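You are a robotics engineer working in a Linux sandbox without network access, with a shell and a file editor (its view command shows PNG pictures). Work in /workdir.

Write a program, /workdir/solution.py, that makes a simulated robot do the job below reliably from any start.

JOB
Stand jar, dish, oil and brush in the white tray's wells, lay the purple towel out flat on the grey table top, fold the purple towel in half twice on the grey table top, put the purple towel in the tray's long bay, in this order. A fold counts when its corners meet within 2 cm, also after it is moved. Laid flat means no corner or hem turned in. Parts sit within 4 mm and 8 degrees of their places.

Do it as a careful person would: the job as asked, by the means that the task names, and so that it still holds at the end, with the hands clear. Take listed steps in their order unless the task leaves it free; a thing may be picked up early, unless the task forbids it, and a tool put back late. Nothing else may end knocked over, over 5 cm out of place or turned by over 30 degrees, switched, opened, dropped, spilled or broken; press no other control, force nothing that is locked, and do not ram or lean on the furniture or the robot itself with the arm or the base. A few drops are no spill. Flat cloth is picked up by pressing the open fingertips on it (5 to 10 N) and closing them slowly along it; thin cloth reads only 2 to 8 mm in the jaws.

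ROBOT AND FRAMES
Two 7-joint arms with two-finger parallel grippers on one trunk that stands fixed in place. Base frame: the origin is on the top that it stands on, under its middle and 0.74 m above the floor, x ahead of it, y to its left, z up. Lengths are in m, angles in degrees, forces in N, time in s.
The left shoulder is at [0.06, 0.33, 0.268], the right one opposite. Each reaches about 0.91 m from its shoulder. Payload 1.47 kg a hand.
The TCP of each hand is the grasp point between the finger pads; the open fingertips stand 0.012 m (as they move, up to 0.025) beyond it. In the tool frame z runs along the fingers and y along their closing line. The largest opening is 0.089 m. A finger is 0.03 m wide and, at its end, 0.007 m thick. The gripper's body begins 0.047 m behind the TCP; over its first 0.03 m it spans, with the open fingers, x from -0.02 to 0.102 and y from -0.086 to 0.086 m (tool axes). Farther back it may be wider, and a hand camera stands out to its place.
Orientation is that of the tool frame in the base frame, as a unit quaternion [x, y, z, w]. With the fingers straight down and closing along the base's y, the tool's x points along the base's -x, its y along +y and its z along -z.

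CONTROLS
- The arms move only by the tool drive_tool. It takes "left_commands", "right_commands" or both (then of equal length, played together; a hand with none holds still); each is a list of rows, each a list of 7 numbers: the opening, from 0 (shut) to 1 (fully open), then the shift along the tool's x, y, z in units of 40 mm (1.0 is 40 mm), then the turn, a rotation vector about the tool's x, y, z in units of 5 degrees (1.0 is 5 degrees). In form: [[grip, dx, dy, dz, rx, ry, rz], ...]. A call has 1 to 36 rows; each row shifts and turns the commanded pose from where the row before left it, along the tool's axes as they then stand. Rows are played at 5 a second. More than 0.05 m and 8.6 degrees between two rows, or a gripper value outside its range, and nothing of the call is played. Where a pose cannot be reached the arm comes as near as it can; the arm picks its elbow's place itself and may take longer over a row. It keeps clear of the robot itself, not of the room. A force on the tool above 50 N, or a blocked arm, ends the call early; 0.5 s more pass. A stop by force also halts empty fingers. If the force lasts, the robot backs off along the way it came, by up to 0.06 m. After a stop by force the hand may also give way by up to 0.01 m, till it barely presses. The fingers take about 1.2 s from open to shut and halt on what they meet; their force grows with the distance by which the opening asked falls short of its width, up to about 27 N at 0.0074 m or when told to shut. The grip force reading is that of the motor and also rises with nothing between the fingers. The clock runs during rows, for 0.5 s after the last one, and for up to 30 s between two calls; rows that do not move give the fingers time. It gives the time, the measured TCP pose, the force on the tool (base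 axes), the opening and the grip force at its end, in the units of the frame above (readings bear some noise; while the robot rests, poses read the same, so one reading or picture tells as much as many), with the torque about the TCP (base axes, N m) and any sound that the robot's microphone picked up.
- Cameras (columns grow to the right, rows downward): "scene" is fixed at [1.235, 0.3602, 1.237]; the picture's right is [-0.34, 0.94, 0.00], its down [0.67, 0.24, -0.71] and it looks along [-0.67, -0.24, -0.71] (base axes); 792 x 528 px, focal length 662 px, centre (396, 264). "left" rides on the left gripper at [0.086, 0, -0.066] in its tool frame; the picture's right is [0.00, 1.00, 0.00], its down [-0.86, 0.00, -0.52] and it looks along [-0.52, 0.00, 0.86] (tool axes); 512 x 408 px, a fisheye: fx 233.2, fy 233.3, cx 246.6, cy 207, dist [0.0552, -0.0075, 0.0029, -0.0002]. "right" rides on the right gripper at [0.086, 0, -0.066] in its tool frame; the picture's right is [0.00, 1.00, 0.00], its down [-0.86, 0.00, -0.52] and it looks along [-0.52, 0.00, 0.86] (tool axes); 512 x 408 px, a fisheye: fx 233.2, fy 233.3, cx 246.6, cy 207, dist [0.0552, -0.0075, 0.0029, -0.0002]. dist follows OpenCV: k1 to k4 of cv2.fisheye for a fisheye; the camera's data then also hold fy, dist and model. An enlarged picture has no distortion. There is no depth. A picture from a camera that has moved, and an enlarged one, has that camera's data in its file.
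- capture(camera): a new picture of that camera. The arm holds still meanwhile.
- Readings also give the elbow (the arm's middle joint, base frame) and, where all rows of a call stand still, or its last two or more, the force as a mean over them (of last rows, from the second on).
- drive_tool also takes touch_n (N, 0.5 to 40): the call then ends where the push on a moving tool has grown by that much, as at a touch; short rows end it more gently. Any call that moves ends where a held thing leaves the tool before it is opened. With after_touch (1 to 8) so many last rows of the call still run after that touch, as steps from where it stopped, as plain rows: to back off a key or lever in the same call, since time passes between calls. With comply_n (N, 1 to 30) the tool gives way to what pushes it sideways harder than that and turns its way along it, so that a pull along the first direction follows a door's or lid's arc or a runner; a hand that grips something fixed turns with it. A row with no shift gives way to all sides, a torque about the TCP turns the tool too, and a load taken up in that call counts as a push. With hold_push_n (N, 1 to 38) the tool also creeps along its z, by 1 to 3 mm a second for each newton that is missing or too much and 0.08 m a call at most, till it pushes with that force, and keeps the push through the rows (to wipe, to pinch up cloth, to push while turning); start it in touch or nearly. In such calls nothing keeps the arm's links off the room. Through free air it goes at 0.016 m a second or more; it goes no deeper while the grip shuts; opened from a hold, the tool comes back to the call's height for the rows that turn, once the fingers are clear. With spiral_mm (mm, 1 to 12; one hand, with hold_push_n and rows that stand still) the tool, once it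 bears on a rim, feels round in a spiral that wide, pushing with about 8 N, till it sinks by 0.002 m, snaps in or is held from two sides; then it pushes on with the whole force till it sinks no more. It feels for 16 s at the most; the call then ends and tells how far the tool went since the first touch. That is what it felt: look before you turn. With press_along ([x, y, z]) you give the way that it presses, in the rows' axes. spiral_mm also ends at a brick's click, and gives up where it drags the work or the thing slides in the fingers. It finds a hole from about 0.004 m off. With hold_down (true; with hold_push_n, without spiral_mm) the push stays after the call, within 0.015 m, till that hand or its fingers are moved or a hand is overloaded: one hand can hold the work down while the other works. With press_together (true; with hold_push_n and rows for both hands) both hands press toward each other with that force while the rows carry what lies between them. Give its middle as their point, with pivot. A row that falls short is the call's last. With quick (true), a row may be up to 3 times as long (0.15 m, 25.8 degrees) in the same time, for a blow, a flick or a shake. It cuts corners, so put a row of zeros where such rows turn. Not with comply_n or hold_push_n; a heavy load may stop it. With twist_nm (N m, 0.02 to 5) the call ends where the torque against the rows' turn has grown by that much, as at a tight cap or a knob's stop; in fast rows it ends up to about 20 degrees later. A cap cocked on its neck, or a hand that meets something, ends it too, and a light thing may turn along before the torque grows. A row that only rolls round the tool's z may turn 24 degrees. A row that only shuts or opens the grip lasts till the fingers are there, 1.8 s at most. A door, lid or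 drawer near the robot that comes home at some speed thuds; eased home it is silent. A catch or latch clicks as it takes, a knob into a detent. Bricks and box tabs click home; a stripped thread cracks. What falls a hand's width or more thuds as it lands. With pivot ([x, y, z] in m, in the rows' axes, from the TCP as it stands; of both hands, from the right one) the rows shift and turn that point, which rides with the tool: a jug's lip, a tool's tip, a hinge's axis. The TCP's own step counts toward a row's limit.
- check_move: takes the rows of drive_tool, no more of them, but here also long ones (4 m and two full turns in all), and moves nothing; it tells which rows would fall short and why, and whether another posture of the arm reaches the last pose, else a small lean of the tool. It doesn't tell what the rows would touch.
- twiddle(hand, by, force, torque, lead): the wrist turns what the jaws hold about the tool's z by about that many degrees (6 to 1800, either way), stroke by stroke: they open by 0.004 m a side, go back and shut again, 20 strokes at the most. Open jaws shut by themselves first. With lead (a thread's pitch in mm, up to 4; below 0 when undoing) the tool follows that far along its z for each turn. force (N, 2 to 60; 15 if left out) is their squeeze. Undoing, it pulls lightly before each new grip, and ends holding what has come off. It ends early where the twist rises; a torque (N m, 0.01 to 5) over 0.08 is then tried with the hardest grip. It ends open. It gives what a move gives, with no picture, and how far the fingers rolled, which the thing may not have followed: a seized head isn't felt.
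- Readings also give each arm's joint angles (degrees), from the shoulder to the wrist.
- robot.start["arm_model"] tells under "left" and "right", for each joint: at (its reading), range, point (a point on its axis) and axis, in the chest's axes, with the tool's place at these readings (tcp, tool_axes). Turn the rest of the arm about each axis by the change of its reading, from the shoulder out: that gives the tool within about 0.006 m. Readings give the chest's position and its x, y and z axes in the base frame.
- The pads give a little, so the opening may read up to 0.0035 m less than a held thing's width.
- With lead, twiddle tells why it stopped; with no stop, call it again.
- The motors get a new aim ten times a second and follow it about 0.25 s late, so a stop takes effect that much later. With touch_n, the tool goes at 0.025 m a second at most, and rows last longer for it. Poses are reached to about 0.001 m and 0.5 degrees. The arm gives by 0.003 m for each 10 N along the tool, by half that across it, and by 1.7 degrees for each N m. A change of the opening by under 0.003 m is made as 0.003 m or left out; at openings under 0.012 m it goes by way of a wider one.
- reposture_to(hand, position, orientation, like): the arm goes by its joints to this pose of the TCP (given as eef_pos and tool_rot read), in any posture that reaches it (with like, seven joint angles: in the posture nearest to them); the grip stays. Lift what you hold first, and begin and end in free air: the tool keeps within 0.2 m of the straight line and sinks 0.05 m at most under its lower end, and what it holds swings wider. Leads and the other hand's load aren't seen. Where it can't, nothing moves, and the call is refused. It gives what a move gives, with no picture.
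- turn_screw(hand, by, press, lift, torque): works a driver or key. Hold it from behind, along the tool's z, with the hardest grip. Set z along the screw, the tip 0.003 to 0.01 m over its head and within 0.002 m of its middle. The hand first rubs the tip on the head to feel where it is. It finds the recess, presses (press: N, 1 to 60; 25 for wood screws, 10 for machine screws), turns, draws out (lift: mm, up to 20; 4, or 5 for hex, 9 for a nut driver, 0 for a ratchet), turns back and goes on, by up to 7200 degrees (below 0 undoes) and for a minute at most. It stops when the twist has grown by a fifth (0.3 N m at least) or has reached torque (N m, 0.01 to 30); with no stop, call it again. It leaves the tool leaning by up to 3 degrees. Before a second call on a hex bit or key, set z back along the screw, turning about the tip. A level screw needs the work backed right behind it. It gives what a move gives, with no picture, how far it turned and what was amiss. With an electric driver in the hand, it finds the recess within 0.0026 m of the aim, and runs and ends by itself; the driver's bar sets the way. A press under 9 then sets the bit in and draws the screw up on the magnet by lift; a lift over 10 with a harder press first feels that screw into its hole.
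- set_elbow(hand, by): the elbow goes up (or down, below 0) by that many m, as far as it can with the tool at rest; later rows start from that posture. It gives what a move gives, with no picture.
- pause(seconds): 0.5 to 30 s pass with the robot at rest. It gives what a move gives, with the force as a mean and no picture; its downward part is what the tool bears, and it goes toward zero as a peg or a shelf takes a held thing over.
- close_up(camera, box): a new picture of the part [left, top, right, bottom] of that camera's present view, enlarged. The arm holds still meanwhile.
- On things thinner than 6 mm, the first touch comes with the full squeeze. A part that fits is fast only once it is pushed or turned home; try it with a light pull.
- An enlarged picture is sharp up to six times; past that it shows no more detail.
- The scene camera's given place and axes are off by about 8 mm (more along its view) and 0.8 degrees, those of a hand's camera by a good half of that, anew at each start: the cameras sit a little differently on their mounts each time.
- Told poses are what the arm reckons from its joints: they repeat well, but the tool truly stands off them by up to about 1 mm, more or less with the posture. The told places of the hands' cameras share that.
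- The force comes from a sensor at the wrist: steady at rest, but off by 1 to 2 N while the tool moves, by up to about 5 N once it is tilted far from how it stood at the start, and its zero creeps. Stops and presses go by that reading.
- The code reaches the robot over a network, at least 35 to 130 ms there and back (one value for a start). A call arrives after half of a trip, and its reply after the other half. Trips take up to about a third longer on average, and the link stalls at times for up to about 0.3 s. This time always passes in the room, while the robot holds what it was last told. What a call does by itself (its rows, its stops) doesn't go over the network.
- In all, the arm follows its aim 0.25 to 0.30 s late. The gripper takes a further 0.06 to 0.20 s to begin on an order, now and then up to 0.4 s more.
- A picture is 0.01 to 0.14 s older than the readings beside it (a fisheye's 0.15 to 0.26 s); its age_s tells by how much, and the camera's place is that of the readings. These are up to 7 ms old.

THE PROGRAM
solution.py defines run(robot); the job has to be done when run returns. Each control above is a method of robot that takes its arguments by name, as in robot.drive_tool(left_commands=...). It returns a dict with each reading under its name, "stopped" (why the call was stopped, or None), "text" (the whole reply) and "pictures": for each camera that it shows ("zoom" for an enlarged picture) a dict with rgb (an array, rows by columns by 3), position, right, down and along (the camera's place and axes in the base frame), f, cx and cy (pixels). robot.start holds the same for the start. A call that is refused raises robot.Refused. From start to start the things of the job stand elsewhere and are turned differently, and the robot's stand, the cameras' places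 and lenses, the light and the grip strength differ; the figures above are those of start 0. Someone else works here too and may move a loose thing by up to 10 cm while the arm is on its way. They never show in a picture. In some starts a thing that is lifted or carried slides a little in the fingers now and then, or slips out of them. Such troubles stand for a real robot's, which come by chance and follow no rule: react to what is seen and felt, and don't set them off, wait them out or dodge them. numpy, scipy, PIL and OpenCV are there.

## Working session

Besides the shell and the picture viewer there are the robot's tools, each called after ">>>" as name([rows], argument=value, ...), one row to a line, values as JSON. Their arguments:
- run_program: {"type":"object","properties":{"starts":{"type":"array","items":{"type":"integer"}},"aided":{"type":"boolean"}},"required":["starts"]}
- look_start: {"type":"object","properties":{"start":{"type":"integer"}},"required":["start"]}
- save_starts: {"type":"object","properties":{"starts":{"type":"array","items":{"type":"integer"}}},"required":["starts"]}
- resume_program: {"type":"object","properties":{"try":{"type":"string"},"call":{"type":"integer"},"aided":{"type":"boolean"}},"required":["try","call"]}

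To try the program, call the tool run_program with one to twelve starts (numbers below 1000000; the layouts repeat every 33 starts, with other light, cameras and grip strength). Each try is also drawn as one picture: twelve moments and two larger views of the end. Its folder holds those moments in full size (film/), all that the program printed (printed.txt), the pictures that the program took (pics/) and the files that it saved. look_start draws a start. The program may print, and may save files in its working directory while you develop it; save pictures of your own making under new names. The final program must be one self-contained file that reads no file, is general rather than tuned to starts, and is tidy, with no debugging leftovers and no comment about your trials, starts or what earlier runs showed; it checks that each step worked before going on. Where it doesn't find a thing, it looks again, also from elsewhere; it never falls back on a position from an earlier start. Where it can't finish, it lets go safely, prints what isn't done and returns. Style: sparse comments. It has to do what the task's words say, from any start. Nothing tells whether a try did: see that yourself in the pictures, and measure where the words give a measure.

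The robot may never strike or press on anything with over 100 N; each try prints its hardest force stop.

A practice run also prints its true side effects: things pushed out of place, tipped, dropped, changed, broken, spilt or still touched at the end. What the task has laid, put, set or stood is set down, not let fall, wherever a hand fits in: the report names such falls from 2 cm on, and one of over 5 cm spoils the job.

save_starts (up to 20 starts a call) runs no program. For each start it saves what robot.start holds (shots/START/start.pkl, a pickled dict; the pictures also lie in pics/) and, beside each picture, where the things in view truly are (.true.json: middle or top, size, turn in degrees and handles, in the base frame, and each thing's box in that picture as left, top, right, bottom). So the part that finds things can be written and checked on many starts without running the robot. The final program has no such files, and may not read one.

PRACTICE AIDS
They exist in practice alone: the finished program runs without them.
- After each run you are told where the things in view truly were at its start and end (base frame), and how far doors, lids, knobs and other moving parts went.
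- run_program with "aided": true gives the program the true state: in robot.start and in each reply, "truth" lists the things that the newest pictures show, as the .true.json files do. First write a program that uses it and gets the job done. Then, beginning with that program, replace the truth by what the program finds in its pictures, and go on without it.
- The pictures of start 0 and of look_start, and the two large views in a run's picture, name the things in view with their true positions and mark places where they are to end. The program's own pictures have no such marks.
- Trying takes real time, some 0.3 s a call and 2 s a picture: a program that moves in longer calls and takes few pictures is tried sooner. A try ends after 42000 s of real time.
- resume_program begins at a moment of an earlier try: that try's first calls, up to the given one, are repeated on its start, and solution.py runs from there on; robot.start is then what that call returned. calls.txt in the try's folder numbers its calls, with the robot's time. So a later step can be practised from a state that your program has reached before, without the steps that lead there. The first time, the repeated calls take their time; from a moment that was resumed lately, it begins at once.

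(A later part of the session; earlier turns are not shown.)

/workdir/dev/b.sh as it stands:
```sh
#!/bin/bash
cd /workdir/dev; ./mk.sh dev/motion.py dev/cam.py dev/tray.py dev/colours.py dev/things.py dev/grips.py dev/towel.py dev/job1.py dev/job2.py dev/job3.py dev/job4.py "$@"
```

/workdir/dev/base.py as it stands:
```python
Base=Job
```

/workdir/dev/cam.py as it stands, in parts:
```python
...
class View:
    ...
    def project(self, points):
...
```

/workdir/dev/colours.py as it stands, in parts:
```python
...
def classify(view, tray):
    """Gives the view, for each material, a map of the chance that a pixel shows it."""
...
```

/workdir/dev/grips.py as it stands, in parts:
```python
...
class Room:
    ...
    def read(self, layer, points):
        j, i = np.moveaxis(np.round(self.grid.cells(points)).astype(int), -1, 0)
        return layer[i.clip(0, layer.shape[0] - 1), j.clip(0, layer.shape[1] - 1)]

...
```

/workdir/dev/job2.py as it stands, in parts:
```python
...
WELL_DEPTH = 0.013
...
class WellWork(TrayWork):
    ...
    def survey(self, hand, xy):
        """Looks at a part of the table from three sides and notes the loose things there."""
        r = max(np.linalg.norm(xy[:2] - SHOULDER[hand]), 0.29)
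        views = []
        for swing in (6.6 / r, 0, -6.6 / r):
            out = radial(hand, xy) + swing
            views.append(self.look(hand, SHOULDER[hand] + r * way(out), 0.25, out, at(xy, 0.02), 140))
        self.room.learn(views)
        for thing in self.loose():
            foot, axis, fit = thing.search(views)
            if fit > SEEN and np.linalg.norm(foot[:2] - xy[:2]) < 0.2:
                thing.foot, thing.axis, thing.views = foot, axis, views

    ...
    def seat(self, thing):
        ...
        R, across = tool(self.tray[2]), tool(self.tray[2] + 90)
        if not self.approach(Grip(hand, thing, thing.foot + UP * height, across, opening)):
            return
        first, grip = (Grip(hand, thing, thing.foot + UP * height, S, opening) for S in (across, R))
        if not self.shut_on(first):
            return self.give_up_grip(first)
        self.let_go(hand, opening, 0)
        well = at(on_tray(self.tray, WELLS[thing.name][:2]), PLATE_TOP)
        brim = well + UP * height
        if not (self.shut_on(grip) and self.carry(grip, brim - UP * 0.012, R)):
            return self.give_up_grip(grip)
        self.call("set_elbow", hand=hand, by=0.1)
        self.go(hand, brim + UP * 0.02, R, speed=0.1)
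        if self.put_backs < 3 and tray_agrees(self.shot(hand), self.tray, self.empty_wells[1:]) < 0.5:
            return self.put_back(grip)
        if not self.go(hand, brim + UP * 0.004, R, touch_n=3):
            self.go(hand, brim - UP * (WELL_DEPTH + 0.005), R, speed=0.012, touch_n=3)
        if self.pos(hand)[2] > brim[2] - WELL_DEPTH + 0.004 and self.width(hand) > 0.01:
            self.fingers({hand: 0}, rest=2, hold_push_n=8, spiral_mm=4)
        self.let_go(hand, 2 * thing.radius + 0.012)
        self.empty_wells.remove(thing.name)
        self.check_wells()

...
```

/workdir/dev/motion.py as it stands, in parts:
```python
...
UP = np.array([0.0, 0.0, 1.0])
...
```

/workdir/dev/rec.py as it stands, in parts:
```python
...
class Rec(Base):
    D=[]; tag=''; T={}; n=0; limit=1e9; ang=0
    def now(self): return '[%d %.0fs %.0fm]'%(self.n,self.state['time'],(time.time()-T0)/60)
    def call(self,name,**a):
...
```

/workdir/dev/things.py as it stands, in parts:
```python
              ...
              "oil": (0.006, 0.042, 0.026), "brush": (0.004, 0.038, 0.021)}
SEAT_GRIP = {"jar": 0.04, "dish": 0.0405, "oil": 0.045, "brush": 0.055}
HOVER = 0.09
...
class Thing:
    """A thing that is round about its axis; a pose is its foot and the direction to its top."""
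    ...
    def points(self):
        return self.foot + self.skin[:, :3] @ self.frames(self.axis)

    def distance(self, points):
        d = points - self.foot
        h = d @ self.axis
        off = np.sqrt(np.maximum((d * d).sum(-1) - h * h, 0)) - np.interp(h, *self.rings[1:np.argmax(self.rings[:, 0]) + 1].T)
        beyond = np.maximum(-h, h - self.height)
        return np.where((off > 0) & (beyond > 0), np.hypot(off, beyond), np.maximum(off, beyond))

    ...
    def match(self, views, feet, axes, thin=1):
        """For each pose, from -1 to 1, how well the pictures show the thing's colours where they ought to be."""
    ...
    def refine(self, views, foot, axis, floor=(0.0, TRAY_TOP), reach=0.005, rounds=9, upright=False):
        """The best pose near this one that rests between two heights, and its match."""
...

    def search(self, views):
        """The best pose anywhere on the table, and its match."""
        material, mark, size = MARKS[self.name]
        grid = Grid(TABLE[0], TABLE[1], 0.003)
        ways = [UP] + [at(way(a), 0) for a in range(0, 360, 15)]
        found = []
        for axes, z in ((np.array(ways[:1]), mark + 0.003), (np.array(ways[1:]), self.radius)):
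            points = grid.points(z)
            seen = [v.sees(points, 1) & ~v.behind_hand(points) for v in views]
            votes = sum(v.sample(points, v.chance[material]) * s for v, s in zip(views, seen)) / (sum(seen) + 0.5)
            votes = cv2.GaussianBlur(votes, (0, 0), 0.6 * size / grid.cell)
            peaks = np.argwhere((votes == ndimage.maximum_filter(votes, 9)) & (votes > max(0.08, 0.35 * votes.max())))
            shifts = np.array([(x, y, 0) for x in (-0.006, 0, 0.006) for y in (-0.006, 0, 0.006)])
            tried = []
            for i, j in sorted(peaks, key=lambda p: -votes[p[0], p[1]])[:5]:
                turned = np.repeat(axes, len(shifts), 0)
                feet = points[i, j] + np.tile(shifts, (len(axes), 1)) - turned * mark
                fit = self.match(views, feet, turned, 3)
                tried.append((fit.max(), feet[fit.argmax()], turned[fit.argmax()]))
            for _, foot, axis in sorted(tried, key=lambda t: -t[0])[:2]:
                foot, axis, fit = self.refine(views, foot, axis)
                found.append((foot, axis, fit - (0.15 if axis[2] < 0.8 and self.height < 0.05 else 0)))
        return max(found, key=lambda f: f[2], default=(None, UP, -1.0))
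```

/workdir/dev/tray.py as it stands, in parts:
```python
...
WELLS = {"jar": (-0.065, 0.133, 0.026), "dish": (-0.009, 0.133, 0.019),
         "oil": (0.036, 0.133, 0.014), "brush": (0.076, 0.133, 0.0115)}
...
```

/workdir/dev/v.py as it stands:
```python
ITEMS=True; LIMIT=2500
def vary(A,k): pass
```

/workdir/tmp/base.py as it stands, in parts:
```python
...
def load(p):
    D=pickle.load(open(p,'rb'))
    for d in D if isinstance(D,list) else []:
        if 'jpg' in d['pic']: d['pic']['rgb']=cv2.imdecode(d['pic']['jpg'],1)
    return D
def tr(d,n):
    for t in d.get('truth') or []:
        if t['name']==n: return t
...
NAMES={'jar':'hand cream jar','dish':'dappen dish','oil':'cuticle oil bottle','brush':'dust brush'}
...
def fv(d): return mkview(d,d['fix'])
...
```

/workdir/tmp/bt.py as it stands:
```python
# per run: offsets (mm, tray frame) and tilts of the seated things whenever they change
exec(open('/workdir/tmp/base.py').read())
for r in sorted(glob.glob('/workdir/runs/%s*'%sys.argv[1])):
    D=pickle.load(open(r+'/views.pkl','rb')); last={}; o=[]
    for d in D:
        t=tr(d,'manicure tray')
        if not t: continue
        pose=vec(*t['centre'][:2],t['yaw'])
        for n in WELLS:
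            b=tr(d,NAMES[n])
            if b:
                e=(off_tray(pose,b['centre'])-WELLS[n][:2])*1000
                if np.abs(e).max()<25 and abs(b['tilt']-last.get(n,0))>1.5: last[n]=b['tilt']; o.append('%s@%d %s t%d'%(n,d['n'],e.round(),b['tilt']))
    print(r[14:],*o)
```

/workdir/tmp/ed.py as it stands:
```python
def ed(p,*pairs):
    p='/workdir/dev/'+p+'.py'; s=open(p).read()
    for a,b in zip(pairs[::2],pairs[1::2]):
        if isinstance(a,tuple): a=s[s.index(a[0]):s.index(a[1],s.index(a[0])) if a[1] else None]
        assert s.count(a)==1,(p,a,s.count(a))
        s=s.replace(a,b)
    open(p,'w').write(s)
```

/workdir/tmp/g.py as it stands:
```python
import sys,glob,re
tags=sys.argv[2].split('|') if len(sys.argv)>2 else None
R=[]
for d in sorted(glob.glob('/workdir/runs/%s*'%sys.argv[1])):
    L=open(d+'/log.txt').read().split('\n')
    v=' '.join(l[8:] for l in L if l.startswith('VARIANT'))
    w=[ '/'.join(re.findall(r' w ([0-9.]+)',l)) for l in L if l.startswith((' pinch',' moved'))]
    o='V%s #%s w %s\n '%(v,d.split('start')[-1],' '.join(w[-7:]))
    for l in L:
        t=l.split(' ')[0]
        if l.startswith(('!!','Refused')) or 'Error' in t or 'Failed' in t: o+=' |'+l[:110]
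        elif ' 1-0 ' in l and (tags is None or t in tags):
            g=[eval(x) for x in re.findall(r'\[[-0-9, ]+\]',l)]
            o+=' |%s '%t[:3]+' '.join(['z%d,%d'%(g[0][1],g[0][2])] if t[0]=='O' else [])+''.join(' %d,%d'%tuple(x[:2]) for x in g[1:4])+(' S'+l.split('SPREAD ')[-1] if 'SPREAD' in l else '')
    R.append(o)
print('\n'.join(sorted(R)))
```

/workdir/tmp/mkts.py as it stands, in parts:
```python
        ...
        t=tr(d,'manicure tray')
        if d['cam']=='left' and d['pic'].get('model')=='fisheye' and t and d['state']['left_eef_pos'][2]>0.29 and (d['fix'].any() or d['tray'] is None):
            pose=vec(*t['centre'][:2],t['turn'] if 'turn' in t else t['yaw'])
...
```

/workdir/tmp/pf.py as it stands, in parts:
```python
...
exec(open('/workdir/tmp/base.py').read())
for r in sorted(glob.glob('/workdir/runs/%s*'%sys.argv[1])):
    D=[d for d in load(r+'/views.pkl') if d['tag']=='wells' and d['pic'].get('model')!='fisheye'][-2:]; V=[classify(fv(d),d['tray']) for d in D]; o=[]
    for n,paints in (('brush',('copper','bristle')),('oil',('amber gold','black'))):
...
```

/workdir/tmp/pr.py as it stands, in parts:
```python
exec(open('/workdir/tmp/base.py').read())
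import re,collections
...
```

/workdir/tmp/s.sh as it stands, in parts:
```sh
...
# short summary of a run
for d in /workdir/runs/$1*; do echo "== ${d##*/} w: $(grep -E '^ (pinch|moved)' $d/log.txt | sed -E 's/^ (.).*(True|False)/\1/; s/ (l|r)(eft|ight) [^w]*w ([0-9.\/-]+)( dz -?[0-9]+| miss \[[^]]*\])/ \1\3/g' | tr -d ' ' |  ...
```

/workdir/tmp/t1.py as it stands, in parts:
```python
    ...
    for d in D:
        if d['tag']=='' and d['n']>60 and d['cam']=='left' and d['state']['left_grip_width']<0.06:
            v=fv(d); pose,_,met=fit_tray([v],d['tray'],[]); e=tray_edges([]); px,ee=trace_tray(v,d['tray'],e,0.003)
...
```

>>> run_program(starts=[7,11,13,24,28,30,31,25,26,27,29,32], aided=true)

```text
start 7: the program ran to its end; ended at 643 s after 333 calls; force stops 0; side effects: client towel is still touched; picture: runs/063_start7/film.png
truly, at the start (base frame, m): manicure tray middle [0.397, 0.309, 0.009], turned 33.0 degrees; hand cream jar middle [0.214, -0.238, 0.024], turned 135.0 degrees; dappen dish middle [0.239, -0.335, 0.021], turned 76.0 degrees; cuticle oil bottle middle [0.34, -0.42, 0.013], turned -91.0 degrees; dust brush middle [0.216, -0.474, 0.044], turned -154.0 degrees; purple towel middle [0.471, -0.399, 0.022], its own corners [[0.374, -0.348, 0.027], [0.585, -0.331, 0.004], [0.501, -0.508, 0.003], [0.448, -0.326, 0.007]], 27% lying open; grey table top top [0.225, -0.05, 0.0], turned 90.0 degrees; tray's long bay top [0.416, 0.278, 0.004], turned 33.0 degrees; care board middle [0.242, -0.37, 0.003], turned 91.0 degrees
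truly, at the end (base frame, m): manicure tray middle [0.411, 0.421, 0.009], turned -90.0 degrees; hand cream jar middle [0.547, 0.484, 0.023], turned 66.0 degrees; dappen dish middle [0.546, 0.428, 0.019], turned -5.0 degrees; cuticle oil bottle middle [0.545, 0.383, 0.042], turned 143.0 degrees; dust brush middle [0.545, 0.343, 0.042], turned 111.0 degrees; purple towel middle [0.361, 0.01, 0.176], its own corners [[0.372, 0.217, 0.029], [0.363, 0.223, 0.307], [0.364, -0.188, 0.296], [0.372, -0.191, 0.05]], 10% lying open; grey table top top [0.225, -0.05, 0.0], turned 90.0 degrees; tray's long bay top [0.375, 0.421, 0.004], turned -90.0 degrees; care board middle [0.242, -0.37, 0.003], turned 91.0 degrees
EXC                                    ^^^^^^^^^^
AttributeError: 'Dev' object has no attribute 'force'

start 11: the program ran to its end; ended at 851 s after 444 calls; force stops 0; side effects: client towel is still touched; picture: runs/063_start11/film.png
truly, at the start (base frame, m): manicure tray middle [0.339, 0.3, 0.009], turned -110.0 degrees; hand cream jar middle [0.287, -0.246, 0.025], turned -173.0 degrees; dappen dish middle [0.237, -0.384, 0.021], turned -84.0 degrees; cuticle oil bottle middle [0.174, -0.322, 0.013], turned 94.0 degrees; dust brush middle [0.267, -0.531, 0.012], turned 13.0 degrees; purple towel middle [0.468, -0.441, 0.022], its own corners [[0.39, -0.364, 0.027], [0.596, -0.411, 0.004], [0.463, -0.554, 0.003], [0.468, -0.365, 0.007]], 27% lying open; grey table top top [0.225, -0.05, 0.0], turned 90.0 degrees; tray's long bay top [0.305, 0.312, 0.004], turned -110.0 degrees; care board middle [0.272, -0.368, 0.003], turned 91.0 degrees
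truly, at the end (base frame, m): manicure tray middle [0.411, 0.42, 0.009], turned -90.0 degrees; hand cream jar middle [0.546, 0.485, 0.023], turned 100.0 degrees; dappen dish middle [0.546, 0.429, 0.019], turned -171.0 degrees; cuticle oil bottle middle [0.545, 0.384, 0.042], turned -75.0 degrees; dust brush middle [0.544, 0.342, 0.042], turned 149.0 degrees; purple towel middle [0.358, 0.012, 0.18], its own corners [[0.358, 0.226, 0.043], [0.363, 0.218, 0.313], [0.364, -0.188, 0.295], [0.356, -0.189, 0.049]], 13% lying open; grey table top top [0.225, -0.05, 0.0], turned 90.0 degrees; tray's long bay top [0.375, 0.42, 0.004], turned -90.0 degrees; care board middle [0.272, -0.367, 0.003], turned 91.0 degrees
EXC                                    ^^^^^^^^^^
AttributeError: 'Dev' object has no attribute 'force'

start 13: the program ran to its end; ended at 885 s after 485 calls; force stops 0; side effects: client towel is still touched; picture: runs/063_start13/film.png
truly, at the start (base frame, m): manicure tray middle [0.408, 0.282, 0.009], turned 33.0 degrees; hand cream jar middle [0.282, -0.257, 0.025], turned 111.0 degrees; dappen dish middle [0.325, -0.374, 0.02], turned 94.0 degrees; cuticle oil bottle middle [0.181, -0.234, 0.013], turned 77.0 degrees; dust brush middle [0.318, -0.489, 0.044], turned -75.0 degrees; purple towel middle [0.463, -0.408, 0.022], its own corners [[0.364, -0.361, 0.027], [0.573, -0.336, 0.004], [0.497, -0.516, 0.003], [0.437, -0.336, 0.007]], 27% lying open; grey table top top [0.225, -0.05, 0.0], turned 90.0 degrees; tray's long bay top [0.428, 0.252, 0.004], turned 33.0 degrees; care board middle [0.275, -0.377, 0.003], turned 95.0 degrees
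truly, at the end (base frame, m): manicure tray middle [0.411, 0.42, 0.009], turned -90.0 degrees; hand cream jar middle [0.547, 0.483, 0.023], turned 46.0 degrees; dappen dish middle [0.546, 0.427, 0.019], turned -14.0 degrees; cuticle oil bottle middle [0.545, 0.382, 0.042], turned -126.0 degrees; dust brush middle [0.545, 0.342, 0.042], turned -109.0 degrees; purple towel middle [0.36, 0.017, 0.181], its own corners [[0.348, 0.229, 0.042], [0.364, 0.22, 0.302], [0.363, -0.182, 0.296], [0.367, -0.179, 0.05]], 9% lying open; grey table top top [0.225, -0.05, 0.0], turned 90.0 degrees; tray's long bay top [0.376, 0.42, 0.004], turned -90.0 degrees; care board middle [0.275, -0.377, 0.003], turned 95.0 degrees
EXC                                    ^^^^^^^^^^
AttributeError: 'Dev' object has no attribute 'force'

start 24: the program ran to its end; ended at 814 s after 430 calls; force stops 0; side effects: client towel is still touched; picture: runs/063_start24/film.png
truly, at the start (base frame, m): manicure tray middle [0.437, 0.32, 0.009], turned -153.0 degrees; hand cream jar middle [0.212, -0.28, 0.024], turned -122.0 degrees; dappen dish middle [0.282, -0.425, 0.021], turned -115.0 degrees; cuticle oil bottle middle [0.173, -0.387, 0.013], turned 91.0 degrees; dust brush middle [0.179, -0.439, 0.012], turned -102.0 degrees; purple towel middle [0.444, -0.346, 0.022], its own corners [[0.348, -0.293, 0.027], [0.559, -0.282, 0.004], [0.471, -0.456, 0.003], [0.422, -0.273, 0.007]], 27% lying open; grey table top top [0.225, -0.05, 0.0], turned 90.0 degrees; tray's long bay top [0.42, 0.352, 0.004], turned -153.0 degrees; care board middle [0.265, -0.37, 0.003], turned 90.0 degrees
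truly, at the end (base frame, m): manicure tray middle [0.413, 0.42, 0.009], turned -90.0 degrees; hand cream jar middle [0.548, 0.484, 0.023], turned 161.0 degrees; dappen dish middle [0.548, 0.428, 0.019], turned 156.0 degrees; cuticle oil bottle middle [0.547, 0.383, 0.042], turned -38.0 degrees; dust brush middle [0.546, 0.342, 0.042], turned 16.0 degrees; purple towel middle [0.358, 0.019, 0.187], its own corners [[0.34, 0.216, 0.044], [0.363, 0.22, 0.307], [0.365, -0.182, 0.299], [0.361, -0.179, 0.052]], 13% lying open; grey table top top [0.225, -0.05, 0.0], turned 90.0 degrees; tray's long bay top [0.377, 0.42, 0.004], turned -90.0 degrees; care board middle [0.265, -0.37, 0.003], turned 90.0 degrees
EXC                                    ^^^^^^^^^^
AttributeError: 'Dev' object has no attribute 'force'

start 28: the program ran to its end; ended at 856 s after 455 calls; force stops 0; side effects: client towel is still touched; picture: runs/063_start28/film.png
truly, at the start (base frame, m): manicure tray middle [0.364, 0.305, 0.009], turned -146.0 degrees; hand cream jar middle [0.307, -0.238, 0.025], turned 30.0 degrees; dappen dish middle [0.311, -0.386, 0.021], turned 95.0 degrees; cuticle oil bottle middle [0.225, -0.389, 0.044], turned -40.0 degrees; dust brush middle [0.181, -0.283, 0.012], turned 81.0 degrees; purple towel middle [0.461, -0.34, 0.022], its own corners [[0.39, -0.256, 0.027], [0.591, -0.321, 0.004], [0.447, -0.453, 0.003], [0.467, -0.264, 0.007]], 27% lying open; grey table top top [0.225, -0.05, 0.0], turned 90.0 degrees; tray's long bay top [0.343, 0.335, 0.004], turned -146.0 degrees; care board middle [0.268, -0.357, 0.003], turned 90.0 degrees
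truly, at the end (base frame, m): manicure tray middle [0.412, 0.42, 0.009], turned -90.0 degrees; hand cream jar middle [0.547, 0.483, 0.023], turned -57.0 degrees; dappen dish middle [0.546, 0.427, 0.019], turned -1.0 degrees; cuticle oil bottle middle [0.546, 0.383, 0.042], turned -133.0 degrees; dust brush middle [0.547, 0.342, 0.042], turned -78.0 degrees; purple towel middle [0.357, 0.014, 0.181], its own corners [[0.355, 0.227, 0.042], [0.363, 0.22, 0.313], [0.364, -0.188, 0.297], [0.355, -0.188, 0.05]], 12% lying open; grey table top top [0.225, -0.05, 0.0], turned 90.0 degrees; tray's long bay top [0.376, 0.42, 0.004], turned -90.0 degrees; care board middle [0.268, -0.357, 0.003], turned 90.0 degrees
EXC                                    ^^^^^^^^^^
AttributeError: 'Dev' object has no attribute 'force'

start 30: the program ran to its end; ended at 857 s after 469 calls; force stops 0; side effects: client towel is still touched; picture: runs/063_start30/film.png
truly, at the start (base frame, m): manicure tray middle [0.414, 0.279, 0.009], turned 159.0 degrees; hand cream jar middle [0.209, -0.308, 0.023], turned -163.0 degrees; dappen dish middle [0.316, -0.461, 0.02], turned 130.0 degrees; cuticle oil bottle middle [0.36, -0.35, 0.013], turned 83.0 degrees; dust brush middle [0.179, -0.484, 0.013], turned -63.0 degrees; purple towel middle [0.491, -0.334, 0.022], its own corners [[0.407, -0.263, 0.027], [0.616, -0.292, 0.004], [0.496, -0.447, 0.003], [0.484, -0.258, 0.007]], 27% lying open; grey table top top [0.225, -0.05, 0.0], turned 90.0 degrees; tray's long bay top [0.427, 0.313, 0.004], turned 159.0 degrees; care board middle [0.265, -0.37, 0.003], turned 90.0 degrees
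truly, at the end (base frame, m): manicure tray middle [0.411, 0.42, 0.009], turned -90.0 degrees; hand cream jar middle [0.545, 0.484, 0.023], turned 105.0 degrees; dappen dish middle [0.545, 0.429, 0.019], turned 45.0 degrees; cuticle oil bottle middle [0.545, 0.383, 0.042], turned -45.0 degrees; dust brush middle [0.546, 0.343, 0.042], turned -163.0 degrees; purple towel middle [0.361, -0.004, 0.175], its own corners [[0.356, 0.202, 0.024], [0.363, 0.226, 0.298], [0.364, -0.2, 0.297], [0.362, -0.21, 0.051]], 8% lying open; grey table top top [0.225, -0.05, 0.0], turned 90.0 degrees; tray's long bay top [0.375, 0.42, 0.004], turned -90.0 degrees; care board middle [0.265, -0.37, 0.003], turned 90.0 degrees
truly, parts that move: third divider vane turns from -36 (shut) to 36 (open) degrees: 0 at the start, 0 to 0 on the way, 0 at the end; fourth divider vane turns from -36 (shut) to 36 (open) degrees: 0 at the start, 0 to 0 on the way, 0 at the end
EXC                                    ^^^^^^^^^^
AttributeError: 'Dev' object has no attribute 'force'

start 31: the program ran to its end; ended at 632 s after 334 calls; force stops 0; side effects: client towel is still touched; picture: runs/063_start31/film.png
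truly, at the start (base frame, m): manicure tray middle [0.383, 0.263, 0.009], turned -69.0 degrees; hand cream jar middle [0.23, -0.28, 0.025], turned -60.0 degrees; dappen dish middle [0.26, -0.37, 0.021], turned -102.0 degrees; cuticle oil bottle middle [0.364, -0.292, 0.025], turned 15.0 degrees; dust brush middle [0.365, -0.411, 0.016], turned 68.0 degrees; purple towel middle [0.448, -0.343, 0.021], its own corners [[0.374, -0.27, 0.023], [0.572, -0.307, 0.004], [0.447, -0.457, 0.003], [0.443, -0.268, 0.003]], 26% lying open; grey table top top [0.225, -0.05, 0.0], turned 90.0 degrees; tray's long bay top [0.349, 0.25, 0.004], turned -69.0 degrees; care board middle [0.267, -0.372, 0.003], turned 87.0 degrees
truly, at the end (base frame, m): manicure tray middle [0.411, 0.421, 0.009], turned -90.0 degrees; hand cream jar middle [0.546, 0.486, 0.023], turned -150.0 degrees; dappen dish middle [0.545, 0.43, 0.019], turned 162.0 degrees; cuticle oil bottle middle [0.546, 0.385, 0.042], turned -100.0 degrees; dust brush middle [0.546, 0.344, 0.042], turned -74.0 degrees; purple towel middle [0.36, 0.014, 0.18], its own corners [[0.368, 0.226, 0.039], [0.363, 0.218, 0.311], [0.364, -0.187, 0.299], [0.356, -0.189, 0.05]], 13% lying open; grey table top top [0.225, -0.05, 0.0], turned 90.0 degrees; tray's long bay top [0.375, 0.421, 0.004], turned -90.0 degrees; care board middle [0.267, -0.372, 0.003], turned 87.0 degrees
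truly, parts that move: pink order box inner wall turns from 90 (shut) to 0 (open) degrees: -0 at the start, -0 to -0 on the way, -0 at the end
EXC                                    ^^^^^^^^^^
AttributeError: 'Dev' object has no attribute 'force'

start 25: the program ran to its end; ended at 639 s after 335 calls; force stops 0; side effects: client towel is still touched; picture: runs/063_start25/film.png
truly, at the start (base frame, m): manicure tray middle [0.416, 0.28, 0.009], turned 171.0 degrees; hand cream jar middle [0.251, -0.285, 0.025], turned 9.0 degrees; dappen dish middle [0.299, -0.411, 0.021], turned 173.0 degrees; cuticle oil bottle middle [0.3, -0.36, 0.044], turned 114.0 degrees; dust brush middle [0.239, -0.44, 0.044], turned 107.0 degrees; purple towel middle [0.478, -0.41, 0.022], its own corners [[0.393, -0.341, 0.027], [0.603, -0.366, 0.004], [0.486, -0.523, 0.003], [0.47, -0.334, 0.007]], 27% lying open; grey table top top [0.225, -0.05, 0.0], turned 90.0 degrees; tray's long bay top [0.422, 0.315, 0.004], turned 171.0 degrees; care board middle [0.273, -0.373, 0.003], turned 90.0 degrees
truly, at the end (base frame, m): manicure tray middle [0.411, 0.421, 0.009], turned -90.0 degrees; hand cream jar middle [0.546, 0.485, 0.023], turned -68.0 degrees; dappen dish middle [0.546, 0.429, 0.019], turned 110.0 degrees; cuticle oil bottle middle [0.544, 0.384, 0.042], turned 22.0 degrees; dust brush middle [0.544, 0.344, 0.042], turned 7.0 degrees; purple towel middle [0.359, 0.018, 0.183], its own corners [[0.36, 0.232, 0.046], [0.363, 0.222, 0.295], [0.364, -0.181, 0.297], [0.374, -0.178, 0.052]], 12% lying open; grey table top top [0.225, -0.05, 0.0], turned 90.0 degrees; tray's long bay top [0.375, 0.421, 0.004], turned -90.0 degrees; care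 board middle [0.273, -0.373, 0.003], turned 90.0 degrees
EXC                                    ^^^^^^^^^^
AttributeError: 'Dev' object has no attribute 'force'

start 26: the program ran to its end; ended at 646 s after 334 calls; force stops 0; side effects: client towel is still touched; picture: runs/063_start26/film.png
truly, at the start (base frame, m): manicure tray middle [0.39, 0.304, 0.009], turned 139.0 degrees; hand cream jar middle [0.249, -0.253, 0.025], turned -79.0 degrees; dappen dish middle [0.293, -0.378, 0.021], turned 63.0 degrees; cuticle oil bottle middle [0.226, -0.328, 0.044], turned -93.0 degrees; dust brush middle [0.232, -0.462, 0.044], turned 169.0 degrees; purple towel middle [0.482, -0.296, 0.022], its own corners [[0.407, -0.216, 0.027], [0.611, -0.27, 0.004], [0.474, -0.409, 0.003], [0.484, -0.22, 0.007]], 27% lying open; grey table top top [0.225, -0.05, 0.0], turned 90.0 degrees; tray's long bay top [0.413, 0.331, 0.004], turned 139.0 degrees; care board middle [0.254, -0.372, 0.003], turned 90.0 degrees
truly, at the end (base frame, m): manicure tray middle [0.412, 0.42, 0.009], turned -91.0 degrees; hand cream jar middle [0.546, 0.483, 0.023], turned -169.0 degrees; dappen dish middle [0.546, 0.427, 0.019], turned -26.0 degrees; cuticle oil bottle middle [0.545, 0.384, 0.042], turned -178.0 degrees; dust brush middle [0.547, 0.344, 0.042], turned 77.0 degrees; purple towel middle [0.36, 0.011, 0.178], its own corners [[0.346, 0.213, 0.029], [0.363, 0.222, 0.303], [0.364, -0.185, 0.296], [0.368, -0.18, 0.05]], 9% lying open; grey table top top [0.225, -0.05, 0.0], turned 90.0 degrees; tray's long bay top [0.376, 0.421, 0.004], turned -91.0 degrees; care board middle [0.254, -0.372, 0.003], turned 90.0 degrees
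EXC                                    ^^^^^^^^^^
AttributeError: 'Dev' object has no attribute 'force'

start 27: the program ran to its end; ended at 642 s after 340 calls; force stops 0; side effects: client towel is still touched; picture: runs/063_start27/film.png
truly, at the start (base frame, m): manicure tray middle [0.314, 0.195, 0.009], turned -82.0 degrees; hand cream jar middle [0.247, -0.271, 0.025], turned 167.0 degrees; dappen dish middle [0.221, -0.358, 0.019], turned 116.0 degrees; cuticle oil bottle middle [0.307, -0.391, 0.044], turned -162.0 degrees; dust brush middle [0.304, -0.503, 0.038], turned 114.0 degrees; purple towel middle [0.44, -0.302, 0.022], its own corners [[0.355, -0.234, 0.027], [0.565, -0.258, 0.004], [0.448, -0.415, 0.003], [0.432, -0.226, 0.007]], 27% lying open; grey table top top [0.225, -0.05, 0.0], turned 90.0 degrees; tray's long bay top [0.278, 0.19, 0.004], turned -82.0 degrees; care board middle [0.277, -0.352, 0.003], turned 81.0 degrees
truly, at the end (base frame, m): manicure tray middle [0.411, 0.422, 0.009], turned -90.0 degrees; hand cream jar middle [0.547, 0.486, 0.023], turned 77.0 degrees; dappen dish middle [0.546, 0.431, 0.019], turned 21.0 degrees; cuticle oil bottle middle [0.545, 0.386, 0.042], turned 100.0 degrees; dust brush middle [0.546, 0.346, 0.042], turned 14.0 degrees; purple towel middle [0.359, 0.015, 0.181], its own corners [[0.355, 0.228, 0.041], [0.363, 0.22, 0.313], [0.364, -0.186, 0.296], [0.348, -0.187, 0.05]], 10% lying open; grey table top top [0.225, -0.05, 0.0], turned 90.0 degrees; tray's long bay top [0.375, 0.422, 0.004], turned -90.0 degrees; care board middle [0.277, -0.352, 0.003], turned 81.0 degrees
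truly, parts that move: pink order box inner wall turns from 90 (shut) to 0 (open) degrees: -0 at the start, -0 to -0 on the way, -0 at the end
EXC                                    ^^^^^^^^^^
AttributeError: 'Dev' object has no attribute 'force'

start 29: the program ran to its end; ended at 689 s after 359 calls; force stops 0; side effects: client towel is still touched; picture: runs/063_start29/film.png
truly, at the start (base frame, m): manicure tray middle [0.338, 0.238, 0.009], turned -99.0 degrees; hand cream jar middle [0.225, -0.282, 0.025], turned -147.0 degrees; dappen dish middle [0.255, -0.377, 0.021], turned -158.0 degrees; cuticle oil bottle middle [0.369, -0.329, 0.014], turned -93.0 degrees; dust brush middle [0.175, -0.433, 0.012], turned 91.0 degrees; purple towel middle [0.471, -0.393, 0.021], its own corners [[0.384, -0.344, 0.009], [0.589, -0.334, 0.004], [0.493, -0.504, 0.003], [0.457, -0.321, 0.007]], 27% lying open; grey table top top [0.225, -0.05, 0.0], turned 90.0 degrees; tray's long bay top [0.302, 0.243, 0.004], turned -99.0 degrees
truly, at the end (base frame, m): manicure tray middle [0.412, 0.42, 0.009], turned -90.0 degrees; hand cream jar middle [0.547, 0.484, 0.023], turned 138.0 degrees; dappen dish middle [0.547, 0.428, 0.019], turned 118.0 degrees; cuticle oil bottle middle [0.545, 0.383, 0.042], turned 133.0 degrees; dust brush middle [0.546, 0.343, 0.042], turned -15.0 degrees; purple towel middle [0.361, 0.002, 0.175], its own corners [[0.361, 0.209, 0.027], [0.363, 0.227, 0.303], [0.364, -0.19, 0.296], [0.367, -0.202, 0.049]], 8% lying open; grey table top top [0.225, -0.05, 0.0], turned 90.0 degrees; tray's long bay top [0.376, 0.42, 0.004], turned -90.0 degrees; care board middle [0.26, -0.374, 0.003], turned 87.0 degrees
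EXC                                    ^^^^^^^^^^
AttributeError: 'Dev' object has no attribute 'force'

start 32: the program ran to its end; ended at 740 s after 387 calls; force stops 0; side effects: client towel is still touched; picture: runs/063_start32/film.png
truly, at the start (base frame, m): manicure tray middle [0.326, 0.255, 0.009], turned -55.0 degrees; hand cream jar middle [0.288, -0.258, 0.025], turned 95.0 degrees; dappen dish middle [0.214, -0.263, 0.019], turned -70.0 degrees; cuticle oil bottle middle [0.359, -0.324, 0.013], turned 94.0 degrees; dust brush middle [0.37, -0.48, 0.016], turned -91.0 degrees; purple towel middle [0.463, -0.416, 0.021], its own corners [[0.39, -0.335, 0.028], [0.592, -0.394, 0.004], [0.453, -0.53, 0.003], [0.467, -0.34, 0.007]], 27% lying open; grey table top top [0.225, -0.05, 0.0], turned 90.0 degrees; tray's long bay top [0.296, 0.234, 0.004], turned -55.0 degrees; care board middle [0.27, -0.376, 0.003], turned 89.0 degrees
truly, at the end (base frame, m): manicure tray middle [0.412, 0.42, 0.009], turned -90.0 degrees; hand cream jar middle [0.547, 0.483, 0.023], turned 20.0 degrees; dappen dish middle [0.547, 0.427, 0.019], turned -152.0 degrees; cuticle oil bottle middle [0.546, 0.382, 0.042], turned -131.0 degrees; dust brush middle [0.545, 0.342, 0.042], turned -177.0 degrees; purple towel middle [0.359, 0.016, 0.184], its own corners [[0.342, 0.226, 0.047], [0.37, 0.219, 0.285], [0.363, -0.185, 0.299], [0.36, -0.185, 0.052]], 10% lying open; grey table top top [0.225, -0.05, 0.0], turned 90.0 degrees; tray's long bay top [0.376, 0.42, 0.004], turned -90.0 degrees; care board middle [0.269, -0.376, 0.003], turned 90.0 degrees
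truly, parts that move: pink order box inner wall turns from 90 (shut) to 0 (open) degrees: -0 at the start, -0 to -0 on the way, -0 at the end
EXC                                    ^^^^^^^^^^
AttributeError: 'Dev' object has no attribute 'force'
```

```bash
cd /workdir; python3 tmp/g.py 063 "ONCE|S0|STOWED" | grep -v "^V" | cut -c1-330; python3 tmp/bt.py 063 | grep -E "t[1-9][0-9]"
```

```text
  |!! [184 359s 7m] drive_tool stopped in row 1 (right hand): the held thing left the tool; the commanded pose is |!! [309 592s 11m] drive_tool stopped in row 14 (left hand): the held thing left the tool; the commanded pose i |!! [363 692s 12m] drive_tool stopped in row 3 (left hand): it sank and bears again, or is held from two
  |!! [63 116s 2m] drive_tool stopped in row 2 (right hand): the held thing left the tool; the commanded pose is  |!! [295 551s 10m] drive_tool stopped in row 3 (left hand): it sank and bears again, or is held from two sides; |AttributeError: 'Dev' object has no attribute 'force'
  |!! [273 525s 10m] drive_tool stopped in row 24 (right hand): the held thing left the tool; the commanded pose  |!! [295 561s 10m] drive_tool stopped in row 10 (right hand): the held thing left the tool; the commanded pose  |AttributeError: 'Dev' object has no attribute 'force'
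  |AttributeError: 'Dev' object has no attribute 'force'
  |AttributeError: 'Dev' object has no attribute 'force'
  |!! [65 130s 3m] drive_tool stopped in row 11 (right hand): the held thing left the tool; the commanded pose is |AttributeError: 'Dev' object has no attribute 'force'
  |!! [92 188s 4m] drive_tool stopped in row 12 (left hand): the held thing left the tool; the commanded pose is  |!! [124 244s 4m] drive_tool stopped in row 1 (left hand): the held thing left the tool; the commanded pose is  |!! [374 703s 12m] drive_tool stopped in row 3 (left hand): it sank and bears again, or is held from two
  |AttributeError: 'Dev' object has no attribute 'force'
  |!! [85 163s 3m] drive_tool stopped in row 2 (right hand): the held thing left the tool; the commanded pose is  |!! [107 195s 4m] drive_tool stopped in row 12 (right hand): the held thing left the tool; the commanded pose i |!! [140 251s 5m] drive_tool stopped in row 6 (left hand): the held thing left the tool; the commanded p
  |AttributeError: 'Dev' object has no attribute 'force'
  |!! [91 184s 4m] drive_tool stopped in row 13 (left hand): the held thing left the tool; the commanded pose is  |!! [200 380s 7m] drive_tool stopped in row 2 (right hand): the held thing left the tool; the commanded pose is |AttributeError: 'Dev' object has no attribute 'force'
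  |AttributeError: 'Dev' object has no attribute 'force'
063_start11
063_start13 brush@293 [ 6. -3.] t12 brush@301 [11.  7.] t23 brush@402 [1. 1.] t2 brush@410 [-0.  2.] t0
063_start24 brush@347 [-1.  1.] t2 brush@355 [-1.  2.] t0
063_start25
063_start26 brush@251 [-0.  1.] t2 brush@259 [-0.  2.] t0
063_start27
063_start28 brush@371 [-2.  3.] t4 brush@380 [-1.  3.] t0
063_start29
063_start30 brush@367 [1. 2.] t3 brush@375 [-0.  2.] t0
063_start31 brush@251 [-0.  2.] t2 brush@259 [1. 1.] t0
063_start32
```

```bash
cd /workdir && python3 - <<'E'
exec(open('/workdir/tmp/ed.py').read())
ed('rec',"    def now(self)","    def force(self,h): return np.array(self.state[h+'_wrist_force'])\n    def now(self)")
E
for s in 13 11 28 30; do echo == $s; grep -E "^(!!| shut| carried False| hover False|wells)" runs/063_start$s/log.txt | sed -E 's/drive_tool stopped in //; s/; the commanded.*//; s/ j \[.*//; s/^wells (\[[0-9]+)[^e]*empty/W \1/; s/ [0-9]+s [0-9]+m//; s/\|.*//; s/the held thing left the tool/LOST/' | tr -d "'" | uniq -f2 | tr '\n' ';'; echo; done
```

```text
== 13
 shut [62] right jar True w 49.1 sc 32 hd 58 lean -15 pitch -15 dz -0.2;!! [63] row 2 (right hand): LOST; carried False [402, -57, 35] hd 58 miss [-120, -198, 38]; shut [83] right jar True w 49.1 sc 32 hd -10 lean -15 pitch -15 dz 0.4;W [98 [jar, dish, oil, brush];W [126 [dish, oil, brush] ; shut [135] right dish True w 35.9 sc 31 hd 0 lean -15 pitch 7 dz 0.1;W [150 [dish, oil, brush] ;W [178 [oil, brush] ; shut [187] right brush True w 21.6 sc 32 hd -2 lean 0 pitch 0 dz 0.3; shut [202] right oil True w 25.2 sc 3 hd -14 lean -29 pitch -122 dz -0.4; shut [227] right oil True w 25.2 sc 29 hd 96 lean -22 pitch 68 dz -0.4;W [242 [oil, brush] ;W [270 [brush] ;!! [295] row 3 (left hand): it sank and bears again, or is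 held from two sides;W [314 [brush] ; shut [331] left brush True w 25.2 sc 29 hd 49 lean 0 pitch 0 dz -0.6;W [346 [brush] ; hover False brush e[-7, -8, 25] tilt 0/86 False; shut [369] right brush True w 20.8 sc 28 hd 50 lean -15 pitch 71 dz -0.5;W [385 [brush] ;W [413 [] ;
== 11
 shut [63] right jar True w 49.2 sc 32 hd 21 lean -15 pitch -15 dz 1.5;W [78 [jar, dish, oil, brush];W [106 [dish, oil, brush] ; shut [115] right dish True w 35.6 sc 28 hd 13 lean -29 pitch -29 dz 0.1;W [130 [dish, oil, brush] ;W [158 [oil, brush] ; shut [167] right brush True w 20.4 sc 28 hd -90 lean -15 pitch 71 dz -0.9; shut [182] right oil True w 25.2 sc 1 hd 4 lean -35 pitch -127 dz -0.1;!! [184] row 1 (right hand): LOST; carried False [360, -7, 31] hd -91 miss [-153, -310, 36]; shut [204] right oil True w 26.4 sc -2 hd 28 lean -29 pitch -122 dz 1.1; shut [228] right oil True w 25.2 sc 29 hd -16 lean -22 pitch 68 dz -0.0;W [243 [oil, brush] ;W [271 [brush] ; shut [280] right brush True w 20.4 sc 28 hd 38 lean -15 pitch 71 dz -0.4;W [295 [brush] ;!! [309] row 14 (left hand): LOST; carried False [478, 393, 60] hd -1 miss [31, -171, 33]; shut [328] left brush True w 20.4 sc 28 hd 7 lean -15 pitch 71 dz 0.2;W [343 [brush] ;!! [363] row 3 (left hand): it sank and bears again, or is held from two sides;W [372 [] ;
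== 28
 shut [64] right jar True w 50.2 sc 32 hd 141 lean 8 pitch 8 dz -0.2;W [79 [jar, dish, oil, brush];!! [92] row 12 (left hand): LOST; carried False [334, 396, 45] hd 0 miss [116, -180, 32];W [111 [jar, dish, oil, brush];!! [124] row 1 (left hand): LOST; carried False [334, 396, 45] hd 0 miss [128, -241, 30];W [143 [jar, dish, oil, brush];W [171 [dish, oil, brush] ; shut [180] right dish True w 35.7 sc 31 hd 127 lean 8 pitch 8 dz -0.6;W [195 [dish, oil, brush] ;W [223 [oil, brush] ; hover False oil e[233, 539, 0] tilt 0/0 False; shut [262] right oil True w 25.5 sc 31 hd -20 lean -22 pitch -22 dz 0.2;W [277 [oil, brush] ;W [305 [brush] ; shut [314] right brush True w 20.5 sc -0 hd -8 lean -22 pitch -108 dz 0.5; shut [339] right brush True w 20.5 sc 29 hd 98 lean -22 pitch 64 dz -0.1;W [354 [brush] ;!! [374] row 3 (left hand): it sank and bears again, or is held from two sides;W [383 [] ;
== 30
 shut [64] right jar False w 0.0 sc 30 hd -2 lean -29 pitch -39 dz 0.0; shut [84] right jar True w 48.7 sc 31 hd 53 lean -29 pitch -29 dz 0.0;!! [85] row 2 (right hand): LOST; carried False [443, -55, 31] hd 55 miss [-272, -168, 35]; shut [105] right jar True w 49.9 sc 30 hd 15 lean -35 pitch -35 dz -0.2;!! [107] row 12 (right hand): LOST; carried False [447, -58, 31] hd 15 miss [1, -1, 34];W [127 [jar, dish, oil, brush];!! [140] row 6 (left hand): LOST; carried False [338, 396, 45] hd -0 miss [114, -335, 32];W [159 [jar, dish, oil, brush];!! [172] row 1 (left hand): LOST; carried False [338, 395, 45] hd -0 miss [96, -408, 30];W [193 [jar, dish, oil, brush];W [221 [dish, oil, brush] ; shut [230] right dish True w 35.5 sc 31 hd -8 lean -22 pitch 0 dz -0.1;W [245 [dish, oil, brush] ;W [273 [oil, brush] ; shut [282] right oil True w 25.2 sc 27 hd -4 lean -15 pitch 75 dz -0.1;W [297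 [oil, brush] ;W [325 [brush] ; shut [334] right brush True w 20.9 sc 22 hd -145 lean -42 pitch 44 dz 0.3;W [350 [brush] ;W [378 [] ;
```

```bash
cd /workdir && cat > tmp/ih.py <<'E'
exec(open('/workdir/tmp/base.py').read())
for r in sorted(sum((glob.glob('/workdir/runs/%s*'%a) for a in sys.argv[1:]),[])):
    D=pickle.load(open(r+'/views.pkl','rb')); o=[]
    for d in D:
        S=d['state']
        if d['cam']=='left' and S['left_grip_width']<0.055 and S['left_eef_pos'][2]<0.11:
            for n in WELLS:
                b=tr(d,NAMES[n])
                if b and np.linalg.norm(np.subtract(b['centre'],S['left_eef_pos'])[:2])<0.015 and (n=='brush' or b['tilt']>1 or abs(b['centre'][2]-S['left_eef_pos'][2]+SEAT_GRIP[n]-Thing(n).height/2)>0.002): o.append('%s w%.1f %s t%d'%(n,S['left_grip_width']*1000,(np.subtract(b['centre'],S['left_eef_pos'])*1000).round().astype(int),b['tilt']))
    print(r[14:],*o)
E
python3 tmp/ih.py 060 063; grep -h "shut.*brush" runs/06[03]*/log.txt | sed -E 's/.*True//' | awk '{print $2,$10}' | sort | tr '\n' ';'
```

```text
060_start1 brush w27.6 [  0   3 -15] t5
060_start13
060_start15 oil w25.7 [  1   0 -18] t0 brush w28.1 [  0   1 -16] t2
060_start17 brush w28.5 [ -3   1 -16] t4
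060_start18 brush w27.5 [ -1   1 -17] t2
060_start2 brush w28.1 [  0   1 -16] t2
060_start20 brush w27.1 [  0   0 -17] t1
060_start21 brush w28.1 [ -1   0 -17] t1
060_start23 brush w27.6 [  2   0 -17] t0
060_start4 brush w28.1 [ -1   2 -16] t3
060_start5 brush w27.9 [ -1  -1 -16] t1
060_start6 brush w28.1 [ -1   1 -17] t1
063_start11 brush w28.0 [  0   1 -16] t1
063_start13 brush w27.6 [  5  -4 -37] t12 brush w28.1 [  0   1 -17] t2
063_start24 brush w27.9 [  0   0 -16] t2
063_start25 brush w27.5 [  0   1 -17] t1
063_start26 brush w27.5 [ -1   0 -17] t2
063_start27 brush w27.9 [  0   1 -16] t1
063_start28 jar w49.0 [  1   0 -17] t0 brush w27.4 [  0   2 -16] t4
063_start29 brush w27.2 [  0   0 -17] t0
063_start30 brush w27.6 [  1   1 -17] t3
063_start31 brush w27.2 [  1   2 -17] t2
063_start32 jar w48.9 [  0   0 -17] t0 brush w28.1 [ -1   0 -16] t1
063_start7 brush w28.0 [  0   1 -16] t1
20.3 -36;20.3 71;20.4 -108;20.4 -112;20.4 -121;20.4 71;20.4 71;20.4 71;20.4 71;20.4 71;20.4 71;20.4 71;20.5 -108;20.5 109;20.5 57;20.5 64;20.5 71;20.5 71;20.7 69;20.8 -28;20.8 61;20.8 64;20.8 64;20.8 71;20.9 44;21.2 64;21.3 0;21.5 0;21.6 0;21.8 -15;22.4 -15;22.4 -15;23.5 0;23.7 -22;24.1 -15;24.3 -15;24.3 8;25.2 0;
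```

```bash
cd /workdir && grep -E "^survey" runs/063_start28/log.txt | sed -E 's/ [0-9]+s [0-9]+m//; s/, /,/g' | cut -c1-200 | head -9; cat > tmp/sv.py <<'E'
# usage: sv.py run n name : the three survey views ending at call n
exec(open('/workdir/tmp/base.py').read())
D=load('/workdir/runs/%s/views.pkl'%sys.argv[1]); k=[i for i,d in enumerate(D) if d['n']==int(sys.argv[2])][0]; DD=D[k-2:k+1]; V=[classify(fv(d),d['tray']) for d in DD]
th=Thing(sys.argv[3]); f,a,fit=th.search(V); t=tr(DD[1],NAMES[th.name]); print(f,a,fit,t)
if t and t['tilt']==0: print('true',th.refine(V,np.array(t['centre'])-UP*th.height/2,UP))
th.foot,th.axis=f,a; ims=[]
for v in V:
    im=np.ascontiguousarray(v.rgb[...,::-1])
    for p in v.project(th.points()[::7]): cv2.circle(im,tuple(p.astype(int).tolist()),0,(0,255,0),-1)
    ims.append(im)
cv2.imwrite('/workdir/tmp/a.jpg',np.hstack(ims))
E
python3 tmp/sv.py 063_start28 $(grep -m1 "^survey" runs/063_start28/log.txt | sed -E 's/survey \[([0-9]+).*/\1/') oil
```

```text
survey [57] [ 0.26 -0.38] | jar e[-2,1,-2] tilt 0/0 0.49 | dish e[0,0,2] tilt 0/0 0.81 | oil e[0,0,1] tilt 0/0 0.42 | brush e[1,-1,1] tilt 86/86 0.68
survey [105] [0.4503 0.2152] | jar e[0,0,-4] tilt 0/0 0.64 | dish e[0,0,2] tilt 0/0 0.81 | oil e[0,0,1] tilt 0/0 0.42 | brush e[1,-1,1] tilt 86/86 0.68
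survey [137] [0.4618 0.1544] | jar e[0,1,-4] tilt 0/0 0.59 | dish e[0,0,2] tilt 0/0 0.81 | oil e[233,539,0] tilt 0/0 0.28 | brush e[1,-1,1] tilt 86/86 0.68
survey [244] [0.4579 0.1496] | brush e[1,-1,1] tilt 86/86 0.68
survey [255] [ 0.26 -0.38] | oil e[-1,0,1] tilt 0/0 0.42 | brush e[0,-1,1] tilt 86/86 0.68
survey [332] [ 0.44 -0.02] | brush e[1,0,1] tilt 86/86 0.41
[ 0.2248 -0.3895  0.007 ] [0. 0. 1.] 0.41846308777876867 {'name': 'cuticle oil bottle', 'centre': [0.225, -0.389, 0.044], 'size': [0.026, 0.026, 0.076], 'yaw': -40.0, 'tilt': 0, 'foot_top_z': [0.006, 0.082]}
true (array([ 0.2248, -0.3894,  0.0069]), array([0., 0., 1.]), 0.4186042994035962)
```

View /workdir/tmp/a.jpg

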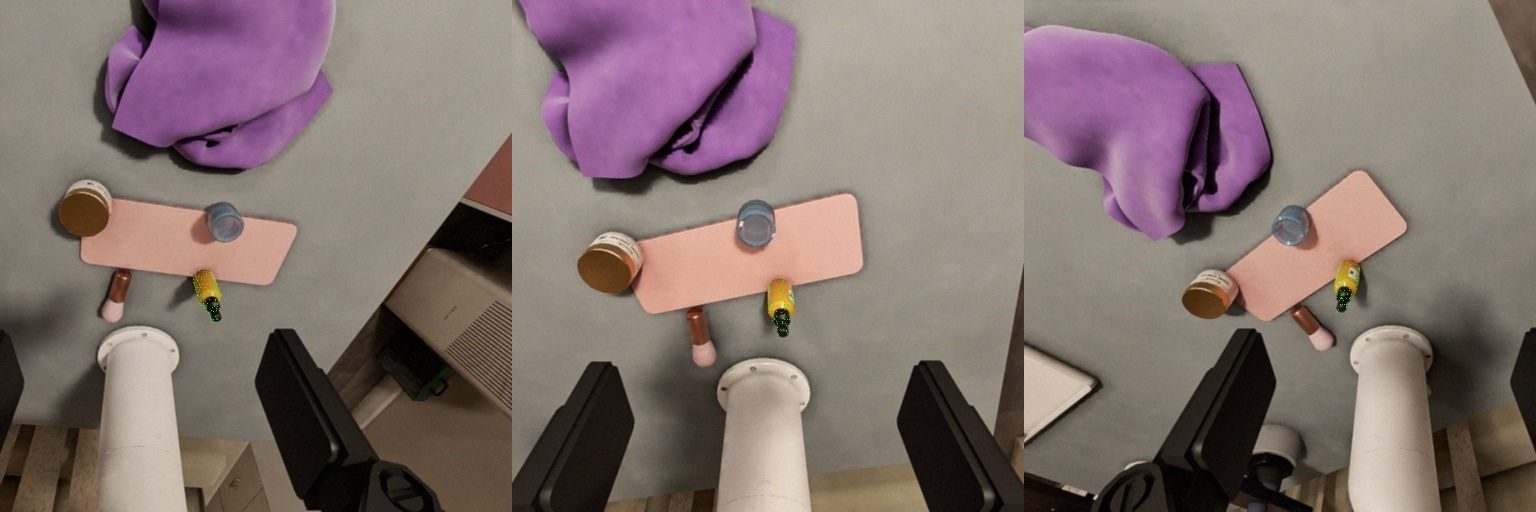

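```bash
cd /workdir && python3 - <<'E'
exec(open('/workdir/tmp/ed.py').read())
ed('things','''    def search(self, views):
        """The best pose anywhere on the table, and its match."""''','''    def search(self, views, others):
        """The best pose on the table outside the other things, and its match."""''',
'''                found.append((foot, axis, fit - (0.15 if axis[2] < 0.8 and self.height < 0.05 else 0)))''','''                if all(other.distance(foot + axis * mark) > 0.004 for other in others):
                    found.append((foot, axis, fit - (0.15 if axis[2] < 0.8 and self.height < 0.05 else 0)))''',
'"brush": 0.055}','"brush": 0.0355}')
ed('job2','''            foot, axis, fit = thing.search(views)
''','''            known = [t for t in self.room.things.values() if t.views is views or t.name not in self.empty_wells]
            foot, axis, fit = thing.search(views, known)
''','''        brim = well + UP * height
''','''        brim, depth = well + UP * height, min(WELL_DEPTH, height - 0.025)
''','brim - UP * (WELL_DEPTH + 0.005)','brim - UP * (depth + 0.005)','brim[2] - WELL_DEPTH + 0.004','brim[2] - depth + 0.004')
E
sed -i 's/th.search(V)/th.search(V,[])/' tmp/sv.py; dev/b.sh dev/base.py dev/rec.py dev/e32.py dev/v.py
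```

```text
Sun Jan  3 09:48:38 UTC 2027
```

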